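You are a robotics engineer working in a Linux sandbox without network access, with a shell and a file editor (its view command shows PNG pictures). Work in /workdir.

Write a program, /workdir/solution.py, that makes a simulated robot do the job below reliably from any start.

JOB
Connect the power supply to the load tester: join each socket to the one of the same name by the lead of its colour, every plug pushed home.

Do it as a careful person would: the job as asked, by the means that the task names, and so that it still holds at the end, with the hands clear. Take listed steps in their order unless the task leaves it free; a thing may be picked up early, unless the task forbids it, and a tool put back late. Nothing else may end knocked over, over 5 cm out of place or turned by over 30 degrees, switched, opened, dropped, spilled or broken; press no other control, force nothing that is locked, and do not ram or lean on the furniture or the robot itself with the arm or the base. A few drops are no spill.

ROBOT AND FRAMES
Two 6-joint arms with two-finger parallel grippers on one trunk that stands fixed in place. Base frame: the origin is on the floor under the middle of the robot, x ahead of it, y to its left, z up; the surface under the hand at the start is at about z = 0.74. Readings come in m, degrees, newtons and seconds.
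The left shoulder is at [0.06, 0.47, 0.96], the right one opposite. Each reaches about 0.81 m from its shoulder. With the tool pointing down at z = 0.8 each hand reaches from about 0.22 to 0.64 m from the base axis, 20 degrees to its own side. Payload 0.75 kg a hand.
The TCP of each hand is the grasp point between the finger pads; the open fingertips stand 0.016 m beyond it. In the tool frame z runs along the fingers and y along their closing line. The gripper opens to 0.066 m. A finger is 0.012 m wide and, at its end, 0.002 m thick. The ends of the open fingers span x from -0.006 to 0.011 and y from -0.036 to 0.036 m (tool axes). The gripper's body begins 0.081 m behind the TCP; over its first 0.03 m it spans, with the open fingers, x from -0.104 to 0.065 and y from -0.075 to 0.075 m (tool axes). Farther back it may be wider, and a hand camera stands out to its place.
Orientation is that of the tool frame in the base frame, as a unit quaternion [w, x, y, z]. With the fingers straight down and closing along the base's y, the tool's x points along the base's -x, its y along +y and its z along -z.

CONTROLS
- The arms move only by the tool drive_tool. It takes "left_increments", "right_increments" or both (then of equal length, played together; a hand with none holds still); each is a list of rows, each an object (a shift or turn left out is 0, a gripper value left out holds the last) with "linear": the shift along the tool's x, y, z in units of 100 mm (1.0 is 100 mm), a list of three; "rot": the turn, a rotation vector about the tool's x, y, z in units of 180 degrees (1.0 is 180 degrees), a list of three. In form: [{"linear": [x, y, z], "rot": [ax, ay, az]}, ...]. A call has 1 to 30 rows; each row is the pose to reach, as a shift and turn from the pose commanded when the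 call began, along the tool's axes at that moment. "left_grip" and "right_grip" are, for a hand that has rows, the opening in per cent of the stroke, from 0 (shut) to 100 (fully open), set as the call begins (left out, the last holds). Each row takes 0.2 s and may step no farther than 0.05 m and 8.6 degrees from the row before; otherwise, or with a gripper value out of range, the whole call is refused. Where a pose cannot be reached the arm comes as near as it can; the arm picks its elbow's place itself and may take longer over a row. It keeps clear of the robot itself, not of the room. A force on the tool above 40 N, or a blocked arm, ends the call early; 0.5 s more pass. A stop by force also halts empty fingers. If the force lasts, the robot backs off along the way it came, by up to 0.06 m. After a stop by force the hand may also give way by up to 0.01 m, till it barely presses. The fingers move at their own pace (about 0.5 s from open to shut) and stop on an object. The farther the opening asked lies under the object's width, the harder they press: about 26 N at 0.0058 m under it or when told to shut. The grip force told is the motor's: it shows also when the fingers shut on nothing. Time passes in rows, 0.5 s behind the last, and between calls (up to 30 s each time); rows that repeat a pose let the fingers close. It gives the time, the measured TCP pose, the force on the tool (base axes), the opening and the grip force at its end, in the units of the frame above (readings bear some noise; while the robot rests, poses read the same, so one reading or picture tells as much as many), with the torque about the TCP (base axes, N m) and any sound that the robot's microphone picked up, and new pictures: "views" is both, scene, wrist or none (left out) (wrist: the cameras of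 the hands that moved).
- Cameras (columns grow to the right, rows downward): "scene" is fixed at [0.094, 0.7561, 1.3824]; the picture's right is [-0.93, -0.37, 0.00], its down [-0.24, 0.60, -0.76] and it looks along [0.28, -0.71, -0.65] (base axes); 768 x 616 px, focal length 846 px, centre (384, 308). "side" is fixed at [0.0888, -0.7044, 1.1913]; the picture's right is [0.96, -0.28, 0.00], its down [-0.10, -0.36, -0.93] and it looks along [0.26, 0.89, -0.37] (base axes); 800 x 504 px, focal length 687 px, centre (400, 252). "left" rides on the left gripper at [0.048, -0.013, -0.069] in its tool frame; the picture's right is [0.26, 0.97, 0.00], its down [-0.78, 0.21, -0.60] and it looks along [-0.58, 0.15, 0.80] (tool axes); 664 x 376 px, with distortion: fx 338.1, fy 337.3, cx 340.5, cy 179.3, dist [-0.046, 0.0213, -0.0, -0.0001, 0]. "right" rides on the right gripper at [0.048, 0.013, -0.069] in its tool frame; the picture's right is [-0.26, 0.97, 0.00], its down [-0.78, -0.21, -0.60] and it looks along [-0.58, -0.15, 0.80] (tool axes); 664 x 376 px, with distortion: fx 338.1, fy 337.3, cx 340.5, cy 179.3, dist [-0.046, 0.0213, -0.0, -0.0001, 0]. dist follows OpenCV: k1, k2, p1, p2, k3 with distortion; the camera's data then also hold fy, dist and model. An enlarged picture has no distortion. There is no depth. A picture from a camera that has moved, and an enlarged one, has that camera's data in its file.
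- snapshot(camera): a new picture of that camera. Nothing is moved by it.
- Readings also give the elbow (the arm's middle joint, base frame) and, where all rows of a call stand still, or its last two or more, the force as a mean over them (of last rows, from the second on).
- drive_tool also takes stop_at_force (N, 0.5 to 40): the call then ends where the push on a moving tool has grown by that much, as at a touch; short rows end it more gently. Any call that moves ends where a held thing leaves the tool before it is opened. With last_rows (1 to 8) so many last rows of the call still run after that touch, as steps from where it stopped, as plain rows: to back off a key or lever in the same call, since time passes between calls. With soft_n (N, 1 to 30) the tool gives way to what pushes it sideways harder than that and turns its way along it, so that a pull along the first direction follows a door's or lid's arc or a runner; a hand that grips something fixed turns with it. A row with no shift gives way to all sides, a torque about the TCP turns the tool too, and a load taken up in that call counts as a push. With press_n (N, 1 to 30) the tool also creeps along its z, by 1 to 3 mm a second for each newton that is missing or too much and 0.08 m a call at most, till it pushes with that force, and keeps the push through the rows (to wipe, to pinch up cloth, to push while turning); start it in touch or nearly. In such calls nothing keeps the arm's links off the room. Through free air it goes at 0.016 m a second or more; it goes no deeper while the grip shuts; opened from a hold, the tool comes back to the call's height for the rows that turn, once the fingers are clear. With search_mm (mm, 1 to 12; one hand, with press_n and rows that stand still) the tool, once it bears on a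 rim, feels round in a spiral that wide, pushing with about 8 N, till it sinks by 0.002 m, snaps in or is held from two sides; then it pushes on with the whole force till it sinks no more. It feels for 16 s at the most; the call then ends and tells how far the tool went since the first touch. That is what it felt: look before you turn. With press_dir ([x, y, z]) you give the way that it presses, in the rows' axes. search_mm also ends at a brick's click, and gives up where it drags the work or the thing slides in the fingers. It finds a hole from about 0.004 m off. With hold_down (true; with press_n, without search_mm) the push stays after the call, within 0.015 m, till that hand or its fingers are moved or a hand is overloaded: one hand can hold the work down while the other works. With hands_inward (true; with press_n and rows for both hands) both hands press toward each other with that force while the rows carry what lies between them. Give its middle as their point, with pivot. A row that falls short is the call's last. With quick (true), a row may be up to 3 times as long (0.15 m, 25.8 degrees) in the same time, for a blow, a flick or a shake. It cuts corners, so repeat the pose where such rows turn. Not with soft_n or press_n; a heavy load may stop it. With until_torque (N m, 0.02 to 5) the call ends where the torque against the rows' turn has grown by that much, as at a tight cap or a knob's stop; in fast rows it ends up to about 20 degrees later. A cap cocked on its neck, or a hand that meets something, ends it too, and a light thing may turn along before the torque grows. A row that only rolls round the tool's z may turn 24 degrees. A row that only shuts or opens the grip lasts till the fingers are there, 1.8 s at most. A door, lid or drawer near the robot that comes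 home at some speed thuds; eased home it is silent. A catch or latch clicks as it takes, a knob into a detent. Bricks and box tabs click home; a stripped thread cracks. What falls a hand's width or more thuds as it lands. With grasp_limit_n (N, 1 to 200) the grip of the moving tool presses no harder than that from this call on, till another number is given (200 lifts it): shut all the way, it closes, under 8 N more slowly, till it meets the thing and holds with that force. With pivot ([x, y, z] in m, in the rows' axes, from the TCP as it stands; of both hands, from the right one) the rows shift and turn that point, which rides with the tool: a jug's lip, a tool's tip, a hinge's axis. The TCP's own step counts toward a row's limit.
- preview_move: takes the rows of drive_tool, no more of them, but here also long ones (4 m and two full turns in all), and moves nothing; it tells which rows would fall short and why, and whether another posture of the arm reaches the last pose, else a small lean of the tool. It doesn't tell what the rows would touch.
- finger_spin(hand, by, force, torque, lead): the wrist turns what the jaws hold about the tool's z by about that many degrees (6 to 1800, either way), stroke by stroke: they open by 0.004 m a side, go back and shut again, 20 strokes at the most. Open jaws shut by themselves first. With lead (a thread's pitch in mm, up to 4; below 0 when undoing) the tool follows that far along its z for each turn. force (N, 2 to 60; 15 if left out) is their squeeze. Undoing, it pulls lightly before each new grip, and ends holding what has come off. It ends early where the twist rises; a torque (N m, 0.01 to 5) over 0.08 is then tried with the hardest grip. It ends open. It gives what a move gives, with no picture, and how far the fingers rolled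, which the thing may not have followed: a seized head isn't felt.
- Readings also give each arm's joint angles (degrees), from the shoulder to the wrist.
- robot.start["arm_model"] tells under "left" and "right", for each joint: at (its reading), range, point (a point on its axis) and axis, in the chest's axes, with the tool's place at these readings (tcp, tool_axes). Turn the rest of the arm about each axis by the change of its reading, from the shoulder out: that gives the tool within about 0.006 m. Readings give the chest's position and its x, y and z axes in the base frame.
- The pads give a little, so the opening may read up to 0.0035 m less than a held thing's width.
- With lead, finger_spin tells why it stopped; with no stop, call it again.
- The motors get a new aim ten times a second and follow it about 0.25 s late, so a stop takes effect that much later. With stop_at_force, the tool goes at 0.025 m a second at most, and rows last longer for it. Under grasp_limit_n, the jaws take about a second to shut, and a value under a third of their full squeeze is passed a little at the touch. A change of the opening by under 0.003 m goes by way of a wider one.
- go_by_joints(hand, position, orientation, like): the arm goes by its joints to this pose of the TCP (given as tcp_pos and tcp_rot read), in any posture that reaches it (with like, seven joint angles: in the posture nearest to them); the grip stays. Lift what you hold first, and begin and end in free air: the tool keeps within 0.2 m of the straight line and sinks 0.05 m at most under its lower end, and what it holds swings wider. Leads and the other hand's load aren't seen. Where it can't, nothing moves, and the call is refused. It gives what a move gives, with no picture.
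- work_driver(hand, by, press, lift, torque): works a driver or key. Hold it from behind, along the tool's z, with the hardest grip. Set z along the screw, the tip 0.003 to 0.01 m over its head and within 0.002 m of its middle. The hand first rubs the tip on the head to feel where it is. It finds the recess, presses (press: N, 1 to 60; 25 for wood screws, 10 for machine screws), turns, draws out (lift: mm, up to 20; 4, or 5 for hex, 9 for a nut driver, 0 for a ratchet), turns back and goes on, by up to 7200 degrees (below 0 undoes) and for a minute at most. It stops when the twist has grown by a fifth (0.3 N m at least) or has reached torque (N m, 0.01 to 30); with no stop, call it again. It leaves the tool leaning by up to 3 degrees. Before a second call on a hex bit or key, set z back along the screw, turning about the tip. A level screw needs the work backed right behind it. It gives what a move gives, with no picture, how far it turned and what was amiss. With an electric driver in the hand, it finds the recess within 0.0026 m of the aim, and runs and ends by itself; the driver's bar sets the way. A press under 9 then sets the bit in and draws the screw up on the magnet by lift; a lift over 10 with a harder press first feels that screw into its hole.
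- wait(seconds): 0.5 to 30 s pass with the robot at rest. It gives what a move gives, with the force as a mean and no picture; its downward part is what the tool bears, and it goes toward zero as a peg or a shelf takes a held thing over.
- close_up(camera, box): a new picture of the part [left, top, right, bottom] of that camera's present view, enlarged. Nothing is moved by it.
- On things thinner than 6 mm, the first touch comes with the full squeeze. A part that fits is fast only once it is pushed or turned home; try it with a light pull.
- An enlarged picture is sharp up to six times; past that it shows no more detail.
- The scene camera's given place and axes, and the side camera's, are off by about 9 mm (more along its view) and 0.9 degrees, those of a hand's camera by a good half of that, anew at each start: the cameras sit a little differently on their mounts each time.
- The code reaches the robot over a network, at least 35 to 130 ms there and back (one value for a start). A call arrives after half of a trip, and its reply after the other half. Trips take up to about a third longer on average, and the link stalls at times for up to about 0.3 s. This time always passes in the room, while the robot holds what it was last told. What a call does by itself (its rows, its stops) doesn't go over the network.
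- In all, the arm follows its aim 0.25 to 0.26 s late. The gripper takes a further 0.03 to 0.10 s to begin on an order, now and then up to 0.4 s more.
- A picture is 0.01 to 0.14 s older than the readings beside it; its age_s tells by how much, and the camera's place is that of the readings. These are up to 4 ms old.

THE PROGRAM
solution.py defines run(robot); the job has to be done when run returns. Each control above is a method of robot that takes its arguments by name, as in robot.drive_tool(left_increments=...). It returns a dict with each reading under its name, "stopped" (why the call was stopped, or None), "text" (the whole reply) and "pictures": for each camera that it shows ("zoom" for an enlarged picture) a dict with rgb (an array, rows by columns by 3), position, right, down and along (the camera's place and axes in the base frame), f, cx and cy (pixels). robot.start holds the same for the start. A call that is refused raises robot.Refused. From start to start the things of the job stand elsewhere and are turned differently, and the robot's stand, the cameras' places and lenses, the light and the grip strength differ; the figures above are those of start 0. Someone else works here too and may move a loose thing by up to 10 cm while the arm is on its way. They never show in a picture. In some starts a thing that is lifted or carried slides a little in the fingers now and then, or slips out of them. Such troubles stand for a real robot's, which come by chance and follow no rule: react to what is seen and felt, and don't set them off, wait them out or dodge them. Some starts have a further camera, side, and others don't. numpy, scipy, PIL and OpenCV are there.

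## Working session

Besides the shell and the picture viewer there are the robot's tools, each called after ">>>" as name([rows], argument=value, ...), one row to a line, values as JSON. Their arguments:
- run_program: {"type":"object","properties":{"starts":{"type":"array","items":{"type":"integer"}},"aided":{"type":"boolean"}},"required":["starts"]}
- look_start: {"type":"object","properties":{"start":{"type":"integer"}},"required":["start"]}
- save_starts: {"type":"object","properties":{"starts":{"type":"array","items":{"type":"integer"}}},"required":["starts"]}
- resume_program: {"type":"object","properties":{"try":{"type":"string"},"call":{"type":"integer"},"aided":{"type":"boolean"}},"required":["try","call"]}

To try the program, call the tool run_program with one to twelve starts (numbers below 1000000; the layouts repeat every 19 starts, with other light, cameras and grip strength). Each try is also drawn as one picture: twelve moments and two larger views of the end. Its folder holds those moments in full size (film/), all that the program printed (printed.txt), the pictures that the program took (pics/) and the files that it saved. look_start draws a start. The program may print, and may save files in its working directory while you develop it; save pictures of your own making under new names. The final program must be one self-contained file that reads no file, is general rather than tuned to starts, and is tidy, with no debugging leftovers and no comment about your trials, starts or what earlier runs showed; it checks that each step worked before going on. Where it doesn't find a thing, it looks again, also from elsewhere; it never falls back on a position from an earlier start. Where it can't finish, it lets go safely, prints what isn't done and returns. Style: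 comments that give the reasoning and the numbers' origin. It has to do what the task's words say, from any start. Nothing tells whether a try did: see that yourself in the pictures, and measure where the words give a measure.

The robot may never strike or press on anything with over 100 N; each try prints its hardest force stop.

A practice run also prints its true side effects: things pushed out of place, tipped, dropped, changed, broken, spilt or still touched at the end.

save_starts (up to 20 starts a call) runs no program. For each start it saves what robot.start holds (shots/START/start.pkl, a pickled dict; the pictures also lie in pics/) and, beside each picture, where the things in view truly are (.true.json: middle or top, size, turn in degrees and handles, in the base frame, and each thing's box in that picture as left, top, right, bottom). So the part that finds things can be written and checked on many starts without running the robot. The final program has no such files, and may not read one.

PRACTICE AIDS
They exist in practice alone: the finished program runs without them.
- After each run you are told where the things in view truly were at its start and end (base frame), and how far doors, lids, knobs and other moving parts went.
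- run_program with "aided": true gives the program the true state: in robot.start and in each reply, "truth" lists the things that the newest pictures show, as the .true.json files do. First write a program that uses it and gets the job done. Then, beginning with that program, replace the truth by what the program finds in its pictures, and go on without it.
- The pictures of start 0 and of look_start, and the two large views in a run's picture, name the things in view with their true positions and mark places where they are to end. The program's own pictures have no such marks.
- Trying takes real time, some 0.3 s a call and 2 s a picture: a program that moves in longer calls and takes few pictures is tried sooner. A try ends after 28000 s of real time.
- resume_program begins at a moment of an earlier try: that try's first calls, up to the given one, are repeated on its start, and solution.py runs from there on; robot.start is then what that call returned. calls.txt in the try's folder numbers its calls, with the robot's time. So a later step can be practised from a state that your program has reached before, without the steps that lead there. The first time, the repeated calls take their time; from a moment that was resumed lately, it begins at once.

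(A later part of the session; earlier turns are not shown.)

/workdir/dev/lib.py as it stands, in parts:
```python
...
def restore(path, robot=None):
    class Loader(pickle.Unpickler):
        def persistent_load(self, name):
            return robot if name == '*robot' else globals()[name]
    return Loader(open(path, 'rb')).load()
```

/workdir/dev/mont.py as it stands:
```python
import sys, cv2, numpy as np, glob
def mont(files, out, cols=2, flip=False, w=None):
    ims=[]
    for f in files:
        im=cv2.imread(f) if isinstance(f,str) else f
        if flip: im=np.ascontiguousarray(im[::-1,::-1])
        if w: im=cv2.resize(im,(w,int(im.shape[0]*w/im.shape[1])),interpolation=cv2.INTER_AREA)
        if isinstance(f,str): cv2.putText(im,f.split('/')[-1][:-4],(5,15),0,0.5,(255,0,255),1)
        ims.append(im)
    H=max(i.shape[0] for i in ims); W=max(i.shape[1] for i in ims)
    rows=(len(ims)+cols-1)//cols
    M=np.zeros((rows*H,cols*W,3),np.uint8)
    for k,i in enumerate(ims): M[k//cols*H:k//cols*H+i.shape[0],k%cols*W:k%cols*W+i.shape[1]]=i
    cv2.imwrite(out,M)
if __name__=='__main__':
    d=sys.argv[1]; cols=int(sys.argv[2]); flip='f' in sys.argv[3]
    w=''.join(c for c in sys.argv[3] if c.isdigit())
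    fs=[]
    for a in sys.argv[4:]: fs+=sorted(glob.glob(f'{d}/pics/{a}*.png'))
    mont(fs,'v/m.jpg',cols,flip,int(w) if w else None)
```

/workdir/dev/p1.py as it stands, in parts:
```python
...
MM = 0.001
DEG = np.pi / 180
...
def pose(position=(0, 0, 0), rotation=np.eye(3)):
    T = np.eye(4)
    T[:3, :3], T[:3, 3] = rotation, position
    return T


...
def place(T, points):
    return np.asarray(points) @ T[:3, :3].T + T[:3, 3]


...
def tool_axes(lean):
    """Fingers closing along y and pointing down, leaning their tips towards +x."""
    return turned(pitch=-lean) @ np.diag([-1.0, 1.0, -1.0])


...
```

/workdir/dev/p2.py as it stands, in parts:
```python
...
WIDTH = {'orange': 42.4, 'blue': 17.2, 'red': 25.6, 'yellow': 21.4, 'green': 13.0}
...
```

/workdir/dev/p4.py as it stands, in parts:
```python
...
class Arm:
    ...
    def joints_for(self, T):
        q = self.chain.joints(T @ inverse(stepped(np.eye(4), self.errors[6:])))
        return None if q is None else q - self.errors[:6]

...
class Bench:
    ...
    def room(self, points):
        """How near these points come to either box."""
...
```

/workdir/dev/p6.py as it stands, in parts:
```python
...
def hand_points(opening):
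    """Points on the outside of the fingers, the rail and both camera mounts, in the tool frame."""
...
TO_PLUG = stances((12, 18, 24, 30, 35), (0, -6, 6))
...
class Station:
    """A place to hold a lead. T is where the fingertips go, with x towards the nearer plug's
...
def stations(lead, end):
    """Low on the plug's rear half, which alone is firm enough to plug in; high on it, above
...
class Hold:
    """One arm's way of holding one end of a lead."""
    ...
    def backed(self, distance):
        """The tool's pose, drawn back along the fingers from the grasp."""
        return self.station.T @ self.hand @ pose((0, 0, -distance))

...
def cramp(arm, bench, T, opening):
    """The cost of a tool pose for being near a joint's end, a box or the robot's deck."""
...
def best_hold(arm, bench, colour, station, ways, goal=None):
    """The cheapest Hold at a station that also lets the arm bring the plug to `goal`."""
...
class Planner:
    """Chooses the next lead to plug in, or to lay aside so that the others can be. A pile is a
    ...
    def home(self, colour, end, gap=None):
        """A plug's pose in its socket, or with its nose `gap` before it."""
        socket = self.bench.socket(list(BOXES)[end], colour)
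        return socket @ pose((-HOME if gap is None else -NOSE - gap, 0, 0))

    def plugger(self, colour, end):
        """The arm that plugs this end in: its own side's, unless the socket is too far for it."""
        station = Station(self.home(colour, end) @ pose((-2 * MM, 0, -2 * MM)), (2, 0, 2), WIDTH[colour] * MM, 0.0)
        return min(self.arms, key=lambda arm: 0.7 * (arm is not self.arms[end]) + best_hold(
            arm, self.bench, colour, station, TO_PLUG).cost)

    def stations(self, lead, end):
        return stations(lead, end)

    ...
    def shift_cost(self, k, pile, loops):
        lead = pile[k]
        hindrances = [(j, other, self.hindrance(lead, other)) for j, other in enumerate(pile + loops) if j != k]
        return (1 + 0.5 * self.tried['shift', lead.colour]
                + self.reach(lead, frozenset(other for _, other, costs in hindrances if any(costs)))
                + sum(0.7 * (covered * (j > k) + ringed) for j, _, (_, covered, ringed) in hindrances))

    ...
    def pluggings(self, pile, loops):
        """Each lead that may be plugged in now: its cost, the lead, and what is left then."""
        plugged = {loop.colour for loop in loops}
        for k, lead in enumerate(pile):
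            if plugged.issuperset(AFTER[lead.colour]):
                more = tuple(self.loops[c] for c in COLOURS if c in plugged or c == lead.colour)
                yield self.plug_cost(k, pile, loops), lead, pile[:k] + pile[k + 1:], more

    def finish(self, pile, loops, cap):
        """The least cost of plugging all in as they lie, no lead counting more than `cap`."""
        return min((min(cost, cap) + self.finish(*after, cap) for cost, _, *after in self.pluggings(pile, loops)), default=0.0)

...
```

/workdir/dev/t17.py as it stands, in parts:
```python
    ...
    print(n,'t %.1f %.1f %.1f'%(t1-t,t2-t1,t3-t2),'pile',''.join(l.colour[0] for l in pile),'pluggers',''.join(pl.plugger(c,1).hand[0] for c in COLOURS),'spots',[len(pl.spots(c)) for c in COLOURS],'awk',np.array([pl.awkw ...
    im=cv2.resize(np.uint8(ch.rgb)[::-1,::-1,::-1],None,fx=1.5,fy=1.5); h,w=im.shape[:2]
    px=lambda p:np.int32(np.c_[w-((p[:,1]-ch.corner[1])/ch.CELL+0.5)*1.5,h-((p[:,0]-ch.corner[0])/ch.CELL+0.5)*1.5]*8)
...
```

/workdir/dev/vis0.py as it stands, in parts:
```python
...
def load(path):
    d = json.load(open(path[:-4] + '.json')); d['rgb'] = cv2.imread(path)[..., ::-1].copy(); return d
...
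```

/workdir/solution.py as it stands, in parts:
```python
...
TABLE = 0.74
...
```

View /workdir/v/m.jpg

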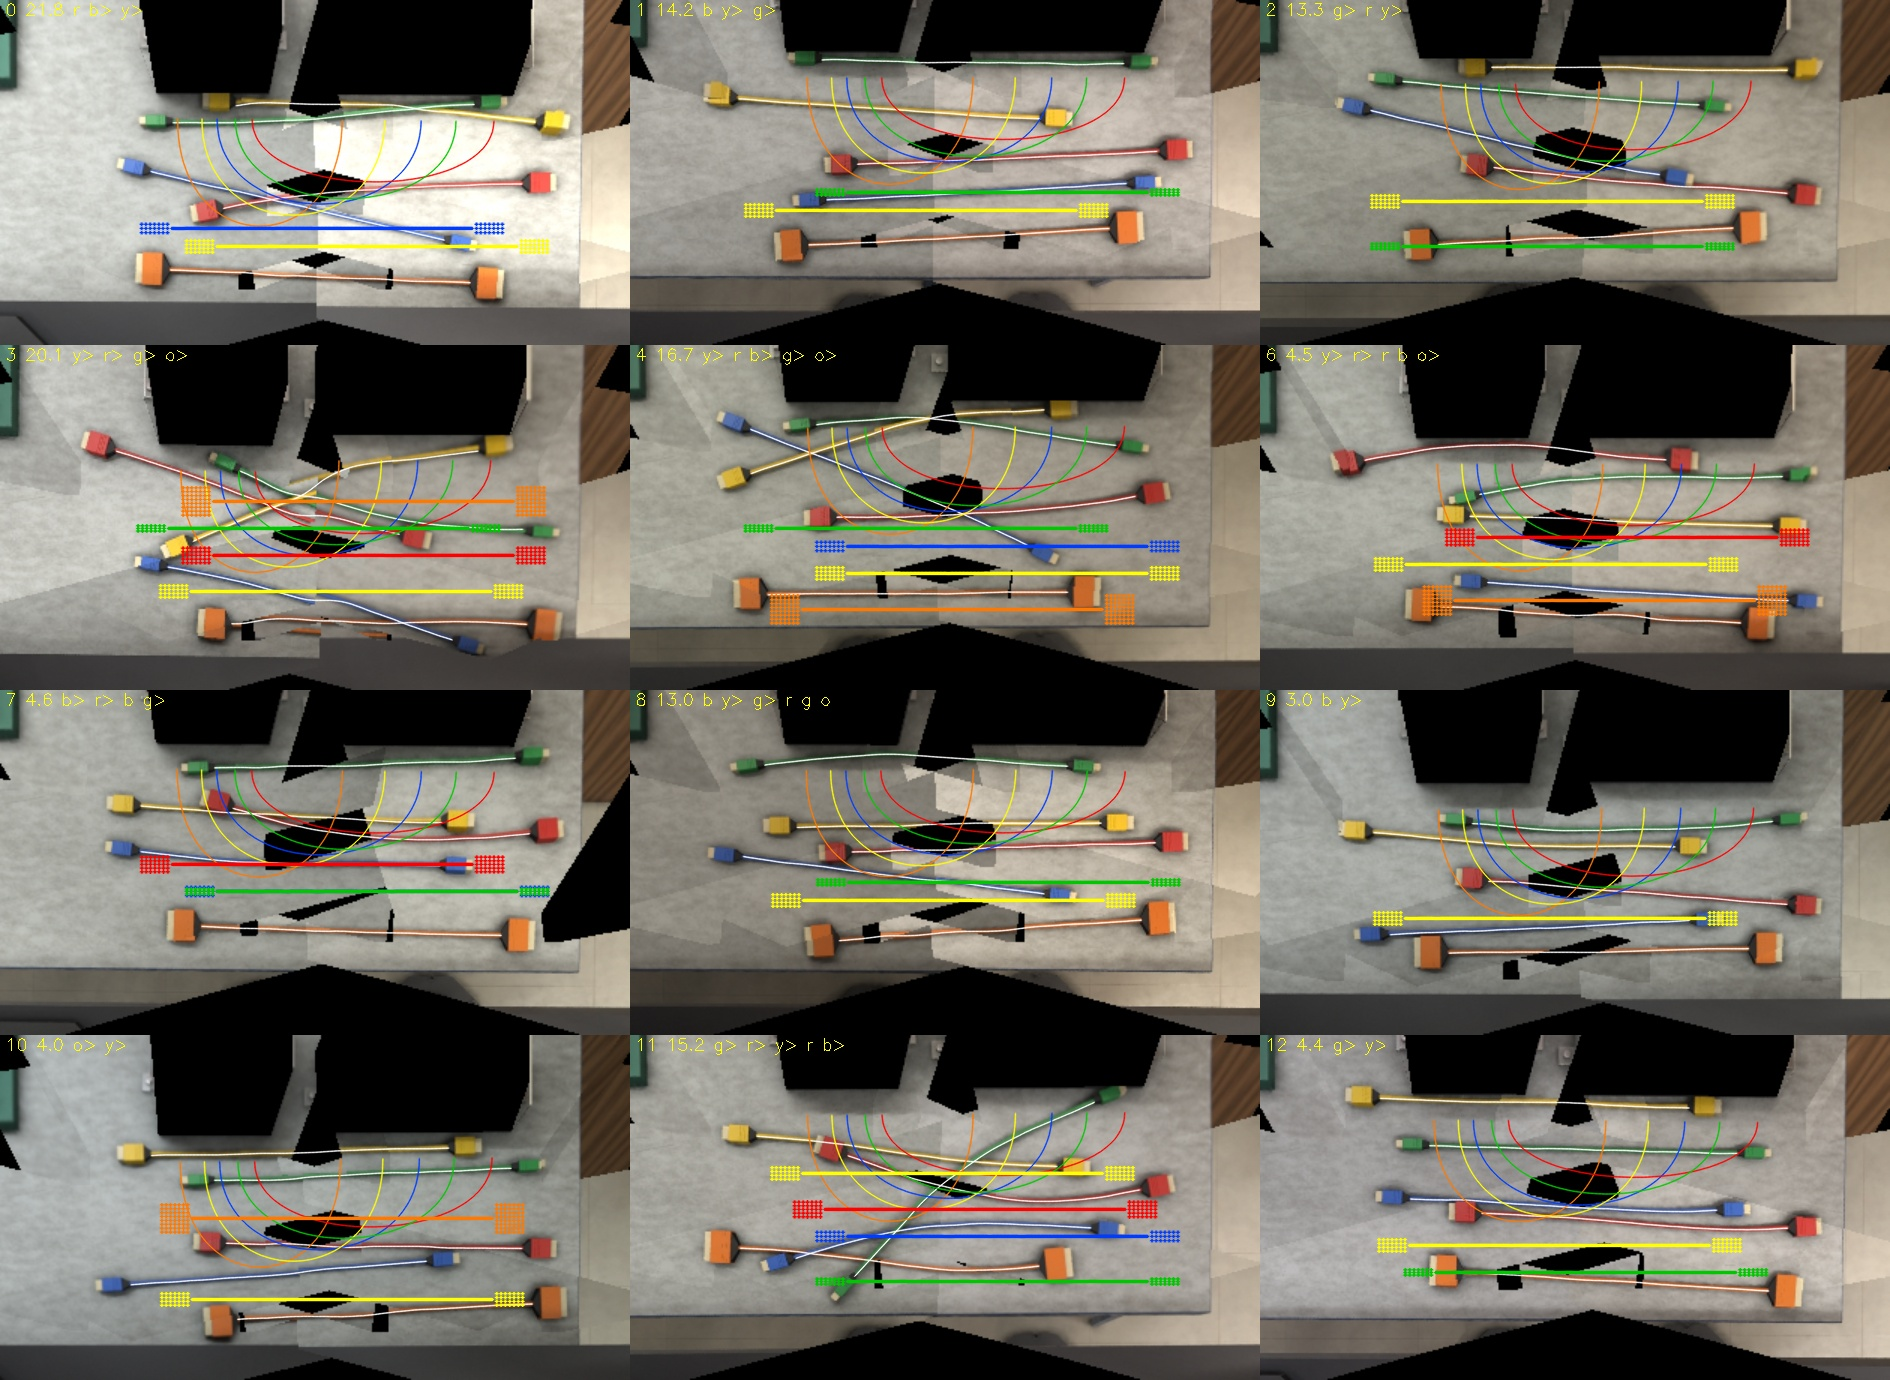

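```bash
cd /workdir; export OMP_NUM_THREADS=1 OPENBLAS_NUM_THREADS=1; cat > dev/t18.py <<'E'
exec(open('/workdir/dev/lib.py').read())
for n in (1,3,0):
    H=restore(glob.glob(f'runs/010_start{n}/cp_*.pkl')[0]); b=H.bench
    pl=Planner(H.arms,b)
    print(n,'supply',b.boxes['supply'][:2,3],'tester',b.boxes['tester'][:2,3])
    for c in ('orange','yellow'):
        for arm in H.arms:
            for lean in (24,30,35):
                st=Station(pl.home(c,1) @ pose((-2 * MM, 0, -2 * MM)), (2, 0, 2), WIDTH[c] * MM, 0.0)
                h=Hold(arm,c,st,lean*DEG,tool_axes(lean*DEG))
                T=h.backed(0); pts=hand_points(round(h.opening,3))
                print(c,arm.hand,lean,[round(cramp(arm,b,h.backed(d),h.opening),2) for d in (0,0.04)],round(b.room(place(T,pts))/MM,1),round((place(T,pts)[:,2].min()-TABLE)/MM,1), None if arm.joints_for(T) is None else arm.joints_for(T)/DEG)
E
python3 dev/t18.py
```

```text
1 supply [0.53 0.2 ] tester [ 0.53 -0.08]
orange left 24 [np.float64(0.24), 0.0] 10.5 23.6 [ 50.1   62.4   43.51 -20.04  62.48  56.22]
orange left 30 [np.float64(0.11), 0.0] 10.7 23.1 [ 51.67  59.48  51.35 -28.19  55.83  63.85]
orange left 35 [np.float64(0.04), 0.0] 11.0 22.7 [ 52.96  57.99  56.4  -36.08  51.78  71.39]
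orange right 24 [10.0, 10.0] 10.5 23.6 None
orange right 30 [10.0, np.float64(0.3)] 10.7 23.1 [ 54.38  73.57  22.59 -24.49  69.5   64.11]
orange right 35 [10.0, np.float64(0.17)] 11.0 22.7 [ 55.66  68.78  34.2  -31.55  62.05  71.32]
yellow left 24 [10.0, 10.0] 10.5 23.6 None
yellow left 30 [10.0, 10.0] 10.7 23.1 None
yellow left 35 [10.0, 10.0] 11.0 22.7 None
yellow right 24 [np.float64(0.08), 0.0] 10.5 23.6 [ 49.39  58.84  50.36 -20.08  58.57  62.31]
yellow right 30 [0.0, 0.0] 10.7 23.1 [ 51.01  56.46  57.21 -28.63  52.51  70.38]
yellow right 35 [0.0, 0.0] 11.0 22.7 [ 52.33  55.23  61.8  -36.94  48.81  78.4 ]
3 supply [0.47 0.19] tester [ 0.48 -0.08]
orange left 24 [0.0, 0.0] 10.5 23.7 [ 54.28  53.84  60.93 -26.91  52.61  68.61]
orange left 30 [0.0, 0.0] 10.7 23.3 [ 56.02  52.39  65.93 -35.88  48.26  77.11]
orange left 35 [0.0, 0.0] 11.0 22.9 [ 57.45  51.75  69.39 -44.22  45.84  85.18]
orange right 24 [np.float64(0.3), np.float64(0.03)] 10.5 23.7 [ 56.62  63.78  39.21 -17.9   64.8   65.17]
orange right 30 [np.float64(0.16), 0.0] 10.7 23.3 [ 58.37  60.7   47.29 -25.56  58.58  72.13]
orange right 35 [np.float64(0.1), 0.0] 11.0 22.9 [ 59.81  59.19  52.31 -32.69  54.93  78.74]
yellow left 24 [10.0, np.float64(0.21)] 10.5 23.7 [ 57.45  68.88  30.58 -24.25  67.89  65.04]
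yellow left 30 [np.float64(0.36), np.float64(0.06)] 10.7 23.3 [ 59.11  65.    40.34 -31.8   60.88  71.97]
yellow left 35 [np.float64(0.28), 0.0] 11.0 22.9 [ 60.47  63.24  45.85 -38.76  56.97  78.36]
yellow right 24 [0.0, 0.0] 10.5 23.7 [ 53.33  50.97  64.9  -20.15  51.69  67.45]
yellow right 30 [0.0, 0.0] 10.7 23.3 [ 55.16  49.46  69.99 -29.23  47.21  76.17]
yellow right 35 [0.0, 0.0] 11.0 22.9 [ 56.68  48.76  73.54 -37.78  44.7   84.55]
0 supply [0.48 0.24] tester [ 0.47 -0.03]
orange left 24 [0.0, 0.0] 10.5 23.8 [ 51.1   45.29  78.03 -25.49  45.52  63.96]
orange left 30 [0.0, 0.0] 10.7 23.3 [ 52.95  44.34  82.25 -36.18  41.85  74.62]
orange left 35 [0.0, 0.0] 11.0 23.0 [ 54.47  44.02  85.26 -46.16  40.16  84.71]
orange right 24 [10.0, 10.0] 10.5 23.8 None
orange right 30 [10.0, 10.0] 10.7 23.3 None
orange right 35 [10.0, 10.0] 11.0 23.0 None
yellow left 24 [0.0, 0.0] 10.5 23.8 [ 54.78  54.15  60.2  -22.94  55.01  62.75]
yellow left 30 [0.0, 0.0] 10.7 23.3 [ 56.55  52.68  65.25 -31.82  50.69  71.14]
yellow left 35 [0.0, 0.0] 11.0 23.0 [ 58.01  52.03  68.73 -40.06  48.29  79.08]
yellow right 24 [np.float64(0.21), 0.0] 10.5 23.8 [ 58.1   61.69  45.46 -24.18  61.02  71.71]
yellow right 30 [np.float64(0.11), 0.0] 10.7 23.3 [ 59.85  59.56  51.8  -32.18  56.01  79.01]
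yellow right 35 [np.float64(0.07), 0.0] 11.0 23.0 [ 61.28  58.54  55.93 -39.53  53.11  85.86]
```

```bash
cd /workdir; export OMP_NUM_THREADS=1 OPENBLAS_NUM_THREADS=1; python3 - <<'E'
s=open('dev/p6.py').read()
s=s.replace("""        station = Station(self.home(colour, end) @ pose((-2 * MM, 0, -2 * MM)), (2, 0, 2), WIDTH[colour] * MM, 0.0)
        return min(self.arms, key=lambda arm: 0.7 * (arm is not self.arms[end]) + best_hold(
            arm, self.bench, colour, station, TO_PLUG).cost)
""","""        station = self.stations(self.loops[colour], end)[0]
        return min(self.arms, key=lambda arm: 0.7 * (arm is not self.arms[end]) + best_hold(
            arm, self.bench, colour, station, TO_PLUG, self.home(colour, end)).cost)
""")
open('dev/p6.py','w').write(s)
s=open('dev/t17.py').read()
s=s.replace("    im=cv2.resize(np.uint8(ch.rgb)","""    p,lo=pile,()
    for l,sp in plan:
        k=p.index(l)
        if sp: print('   shift',l.colour,round(pl.shift_cost(k,p,lo),2),sp.plugs[0][:2,3]); p=p[:k]+p[k+1:]+(sp,)
        else:
            c,_,p,lo=[x for x in pl.pluggings(p,lo) if x[1] is l][0]; print('   plug',l.colour,round(c,2))
    rest=[]
    while p:
        c,l,p,lo=min(pl.pluggings(p,lo),key=lambda x:x[0]+pl.finish(x[2],x[3],np.inf)); rest.append((l.colour,round(float(c),2)))
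    print('   then',rest)
    im=cv2.resize(np.uint8(ch.rgb)""")
open('dev/t17.py','w').write(s)
E
python3 dev/t17.py 0 1 2 3 4 6  > /tmp/a.txt & python3 dev/t17.py 7 8 9 10 11 12 > /tmp/b.txt; wait; cat /tmp/a.txt /tmp/b.txt
```

```text
0 t 1.0 0.9 10.5 pile obryg pluggers lrrrr spots [53, 53, 53, 39, 47] awk [ 1.49  0.67  0.   10.92 10.25] cost 21.77 80 r b> y>
   plug red 0.0
   shift blue 1.19 [0.3  0.32]
   shift yellow 2.98 [0.27 0.26]
   then [('blue', 0.01), ('green', 15.85), ('orange', 1.49), ('yellow', 0.14)]
1 t 1.0 0.8 9.1 pile obryg pluggers lrrrr spots [72, 72, 72, 55, 66] awk [ 0.    0.    0.    0.59 20.  ] cost 4.12 80 y> b g>
   shift yellow 1.1 [0.42 0.27]
   plug blue 0.0
   shift green 2.63 [0.32 0.3 ]
   then [('red', 0.05), ('orange', 0.0), ('yellow', 0.18), ('green', 0.0)]
2 t 1.0 0.6 7.4 pile obryg pluggers lrrrr spots [72, 72, 72, 54, 64] awk [ 0.    0.01  0.   20.    0.43] cost 3.33 18 g> r y>
   shift green 1.19 [0.27 0.31]
   plug red 0.0
   shift yellow 2.0 [0.33 0.31]
   then [('blue', 0.01), ('green', 0.0), ('orange', 0.0), ('yellow', 0.03)]
3 t 1.1 0.7 10.1 pile obrgy pluggers rrrrr spots [52, 56, 56, 40, 48] awk [20.   10.    0.16  0.9  10.08] cost 20.09 80 y> r> g> o>
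   shift yellow 1.45 [0.27 0.24]
   shift red 1.36 [0.32 0.21]
   shift green 1.35 [0.36 0.27]
   shift orange 3.14 [0.39 0.21]
   then [('blue', 12.0), ('red', 0.05), ('green', 0.1), ('orange', 0.39), ('yellow', 0.0)]
4 t 1.1 0.7 11.0 pile obrgy pluggers lrrrr spots [75, 75, 75, 53, 63] awk [ 0.   10.21  0.   10.   10.  ] cost 8.09 80 y> g> r b>
   shift yellow 1.97 [0.31 0.21]
   shift green 1.6 [0.42 0.27]
   plug red 0.0
   shift blue 4.18 [0.34 0.21]
   then [('blue', 0.0), ('green', 0.1), ('orange', 0.0), ('yellow', 0.03)]
6 t 1.0 0.6 4.2 pile obryg pluggers rrrrr spots [56, 56, 55, 40, 47] awk [10.08  0.08 10.04  0.    0.08] cost 4.54 21 y> r> r b o>
   shift yellow 1.15 [0.31 0.21]
   shift red 1.56 [0.34 0.11]
   plug red 0.0
   plug blue 0.1
   shift orange 1.47 [0.26 0.14]
   then [('green', 0.18), ('orange', 0.03), ('yellow', 0.05)]
7 t 0.7 0.7 6.9 pile obyrg pluggers llrlr spots [72, 72, 67, 56, 57] awk [ 0.    0.15  0.15  0.   20.  ] cost 3.20 7 r> b g>
   shift red 1.0 [0.33 0.37]
   plug blue 0.15
   shift green 1.6 [0.37 0.34]
   then [('orange', 0.0), ('yellow', 0.25), ('red', 0.0), ('green', 0.19)]
8 t 1.1 0.9 6.9 pile obryg pluggers lrrrr spots [72, 72, 72, 53, 59] awk [ 0.    0.01  0.    0.03 20.  ] cost 3.02 21 b y> g>
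   plug blue 0.01
   shift yellow 1.04 [0.32 0.27]
   shift green 1.89 [0.34 0.21]
   then [('red', 0.05), ('green', 0.0), ('orange', 0.0), ('yellow', 0.03)]
9 t 1.0 0.6 5.6 pile obryg pluggers rrrrr spots [52, 52, 52, 41, 43] awk [0.29 0.08 0.01 0.01 0.17] cost 3.04 6 b y>
   plug blue 0.08
   shift yellow 1.45 [0.3  0.31]
   then [('red', 0.06), ('green', 1.1), ('orange', 0.29), ('yellow', 0.07)]
10 t 1.0 0.6 6.9 pile obryg pluggers rrrrr spots [56, 56, 56, 40, 45] awk [10.08  0.03  0.   20.    0.11] cost 3.96 28 o> y>
   shift orange 1.45 [0.36 0.25]
   shift yellow 1.58 [0.25 0.25]
   then [('red', 0.0), ('blue', 0.03), ('green', 0.21), ('orange', 0.34), ('yellow', 0.34)]
11 t 1.1 1.0 6.9 pile obyrg pluggers lrrrr spots [72, 72, 72, 54, 61] awk [ 0.    0.01  0.44  0.   10.14] cost 5.06 40 g> b> r>
   shift green 1.4 [0.37 0.27]
   shift blue 1.47 [0.33 0.21]
   shift red 1.0 [0.26 0.27]
   then [('orange', 0.42), ('blue', 0.0), ('yellow', 0.54), ('red', 0.12), ('green', 0.1)]
12 t 1.0 0.7 9.7 pile obryg pluggers lrrrr spots [72, 71, 72, 34, 61] awk [ 0.08  0.    0.   20.    0.13] cost 4.38 80 g> y>
   shift green 1.15 [0.28 0.31]
   shift yellow 1.88 [0.32 0.35]
   then [('blue', 0.0), ('red', 0.0), ('green', 0.0), ('orange', 0.5), ('yellow', 0.67)]
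```

```bash
cd /workdir; grep -h "heard\|stopped" runs/013_start*/log.txt | sed 's/^#[0-9]* t=[0-9.]* //; s/\[[0-9.]*s\]//' | sort | uniq -c | sort -rn | head; grep -h "real" runs/01[034]_start*/log.txt | head -30; grep -h "t=" runs/014_start1/log.txt | tail -1; python3 - <<'E'
import pickle
c=pickle.load(open('/workdir/runs/013_start8/calls.pkl','rb'))
for n,k,r in c:
    if isinstance(r,dict) and r.get('stopped'): print(n,{a:b for a,b in r.items() if a not in('pictures',)}); break
E
```

```text
      2 drive_tool  heard: snap
      1 drive_tool  stopped: stopped in row 1 (left hand): the held thing left the tool; the commanded pose is now the measured one stopped in row 1 (left hand): the held thing left the tool; the commanded pose is now the measured one
real 61s, in calls 43s, calls 14
real 81s, in calls 50s, calls 14
real 94s, in calls 53s, calls 14
real 83s, in calls 50s, calls 14
real 80s, in calls 50s, calls 14
real 98s, in calls 55s, calls 14
real 96s, in calls 54s, calls 14
real 75s, in calls 49s, calls 14
real 92s, in calls 54s, calls 14
real 51s, in calls 38s, calls 14
real 74s, in calls 49s, calls 14
real 77s, in calls 47s, calls 14
real 67s, in calls 48s, calls 14
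real 223s, in calls 199s, calls 53
real 188s, in calls 164s, calls 47
real 94s, in calls 77s, calls 25
real 205s, in calls 182s, calls 55
real 303s, in calls 280s, calls 78
real 878s, in calls 847s, calls 196
real 888s, in calls 861s, calls 196
real 959s, in calls 927s, calls 195
real 901s, in calls 863s, calls 194
real 756s, in calls 725s, calls 196
real 931s, in calls 901s, calls 194
#195 t=294.0 drive_tool [5.6s]
drive_tool {'stopped': 'stopped in row 1 (left hand): the held thing left the tool; the commanded pose is now the measured one', 'text': "time_s: 55.4\nleft_tcp_pos: [0.3719, 0.3368, 0.8307]\nleft_tcp_rot: [0.144, -0.652, 0.729, 0.153]\nleft_force: [-0.1, 0.7, -0.9]\nleft_moment: [-0.06, -0.04, -0.06]\nleft_width: 0.0\nleft_gripper_force: 20.1\nleft_joint angles: [34.7, 20.4, 0.0, 113.4, -22.9, 62.0, 131.9]\nleft_elbow: [0.1934, 0.3785, 1.2181]\nright_tcp_pos: [0.3197, -0.0865, 0.8338]\nright_tcp_rot: [0.129, 0.755, 0.62, -0.171]\nright_force: [-0.3, -0.6, -0.5]\nright_moment: [0.04, -0.04, -0.02]\nright_width: 0.0162\nright_gripper_force: 26.2\nright_joint angles: [59.0, 47.3, 0.0, 63.0, -7.2, 93.3, 161.3]\nright_elbow: [0.1959, -0.245, 1.1249]\nleft joints allow a turn about the tool's z of: [300.0, -40.0]\nright joints allow a turn about the tool's z of: [10.0, -330.0]\nchest position: [-0.0002, 0.0001, 0.9602]\nchest axes: [[1.0, 0.0, 0.0], [0.0, 1.0, 0.0], [0.0, 0.0, 1.0]]\nstopped in row 1 (left hand): the held thing left the tool; the commanded pose is now the measured one", 'time_s': 55.4, 'left_tcp_pos': [0.3719, 0.3368, 0.8307], 'left_tcp_rot': [0.144, -0.652, 0.729, 0.153], 'left_force': [-0.1, 0.7, -0.9], 'left_moment': [-0.06, -0.04, -0.06], 'left_width': 0.0, 'left_gripper_force': 20.1, 'left_joint angles': [34.7, 20.4, 0.0, 113.4, -22.9, 62.0,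 131.9], 'left_elbow': [0.1934, 0.3785, 1.2181], 'right_tcp_pos': [0.3197, -0.0865, 0.8338], 'right_tcp_rot': [0.129, 0.755, 0.62, -0.171], 'right_force': [-0.3, -0.6, -0.5], 'right_moment': [0.04, -0.04, -0.02], 'right_width': 0.0162, 'right_gripper_force': 26.2, 'right_joint angles': [59.0, 47.3, 0.0, 63.0, -7.2, 93.3, 161.3], 'right_elbow': [0.1959, -0.245, 1.1249], "left joints allow a turn about the tool's z of": [300.0, -40.0], "right joints allow a turn about the tool's z of": [10.0, -330.0], 'chest position': [-0.0002, 0.0001, 0.9602], 'chest axes': [[1.0, 0.0, 0.0], [0.0, 1.0, 0.0], [0.0, 0.0, 1.0]], 'stopped in row 1 (left hand)': 'the held thing left the tool; the commanded pose is now the measured one', 'truth': [{'name': 'orange test lead', 'centre': [0.275, 0.0, 0.744], 'corners': [[0.261, 0.199, 0.746], [0.288, -0.2, 0.746], [0.288, -0.2, 0.746], [0.261, 0.199, 0.746]], 'top_z': 0.746}, {'name': 'orange block plug', 'centre': [0.259, 0.22, 0.746], 'size': [0.042, 0.013, 0.044], 'yaw': 4.0, 'tilt': 90, 'foot_top_z': [0.74, 0.753]}, {'name': 'orange block plug', 'centre': [0.29, -0.221, 0.746], 'size': [0.042, 0.013, 0.044], 'yaw': -176.0, 'tilt': 90, 'foot_top_z': [0.74, 0.753]}, {'name': 'blue test lead', 'centre': [0.346, 0.125, 0.772], 'corners': [[0.323, -0.067, 0.821], [0.323, -0.067, 0.821], [0.368, 0.319, 0.746], [0.368, 0.319, 0.746]], 'top_z': 0.821}, {'name': 'blue block plug', 'centre': [0.371, 0.34, 0.746], 'size': [0.017, 0.013, 0.044], 'yaw': -7.0, 'tilt': 90, 'foot_top_z': [0.74, 0.753]}, {'name': 'blue block plug', 'centre': [0.32, -0.088, 0.821], 'size': [0.017, 0.013, 0.044], 'yaw': 173.0, 'tilt': 90, 'foot_top_z': [0.814, 0.828]}, {'name': 'red test lead', 'centre': [0.384, -0.017, 0.744], 'corners': [[0.376, 0.182, 0.746], [0.392, -0.217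, 0.746], [0.392, -0.217, 0.746], [0.376, 0.182, 0.746]], 'top_z': 0.746}, {'name': 'red block plug', 'centre': [0.376, 0.203, 0.746], 'size': [0.026, 0.013, 0.044], 'yaw': 2.0, 'tilt': 90, 'foot_top_z': [0.74, 0.753]}, {'name': 'red block plug', 'centre': [0.393, -0.238, 0.746], 'size': [0.026, 0.013, 0.044], 'yaw': -178.0, 'tilt': 90, 'foot_top_z': [0.74, 0.753]}, {'name': 'yellow test lead', 'centre': [0.414, 0.055, 0.744], 'corners': [[0.411, 0.255, 0.746], [0.417, -0.145, 0.746], [0.417, -0.145, 0.746], [0.411, 0.255, 0.746]], 'top_z': 0.746}, {'name': 'yellow block plug', 'centre': [0.411, 0.276, 0.746], 'size': [0.021, 0.013, 0.044], 'yaw': 1.0, 'tilt': 90, 'foot_top_z': [0.74, 0.753]}, {'name': 'yellow block plug', 'centre': [0.417, -0.166, 0.746], 'size': [0.021, 0.013, 0.044], 'yaw': -179.0, 'tilt': 90, 'foot_top_z': [0.74, 0.753]}, {'name': 'green test lead', 'centre': [0.5, 0.099, 0.744], 'corners': [[0.492, 0.298, 0.746], [0.492, -0.101, 0.746], [0.492, -0.101, 0.746], [0.492, 0.298, 0.746]], 'top_z': 0.746}, {'name': 'green block plug', 'centre': [0.489, 0.319, 0.746], 'size': [0.013, 0.013, 0.044], 'yaw': 9.0, 'tilt': 90, 'foot_top_z': [0.74, 0.753]}, {'name': 'green block plug', 'centre': [0.49, -0.122, 0.746], 'size': [0.013, 0.013, 0.044], 'yaw': 176.0, 'tilt': 90, 'foot_top_z': [0.74, 0.753]}, {'name': 'one key cap', 'centre': [0.55, 0.488, 0.754], 'size': [0.018, 0.018, 0.018], 'yaw': -90.0, 'tilt': 0, 'foot_top_z': [0.745, 0.763]}]}
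```

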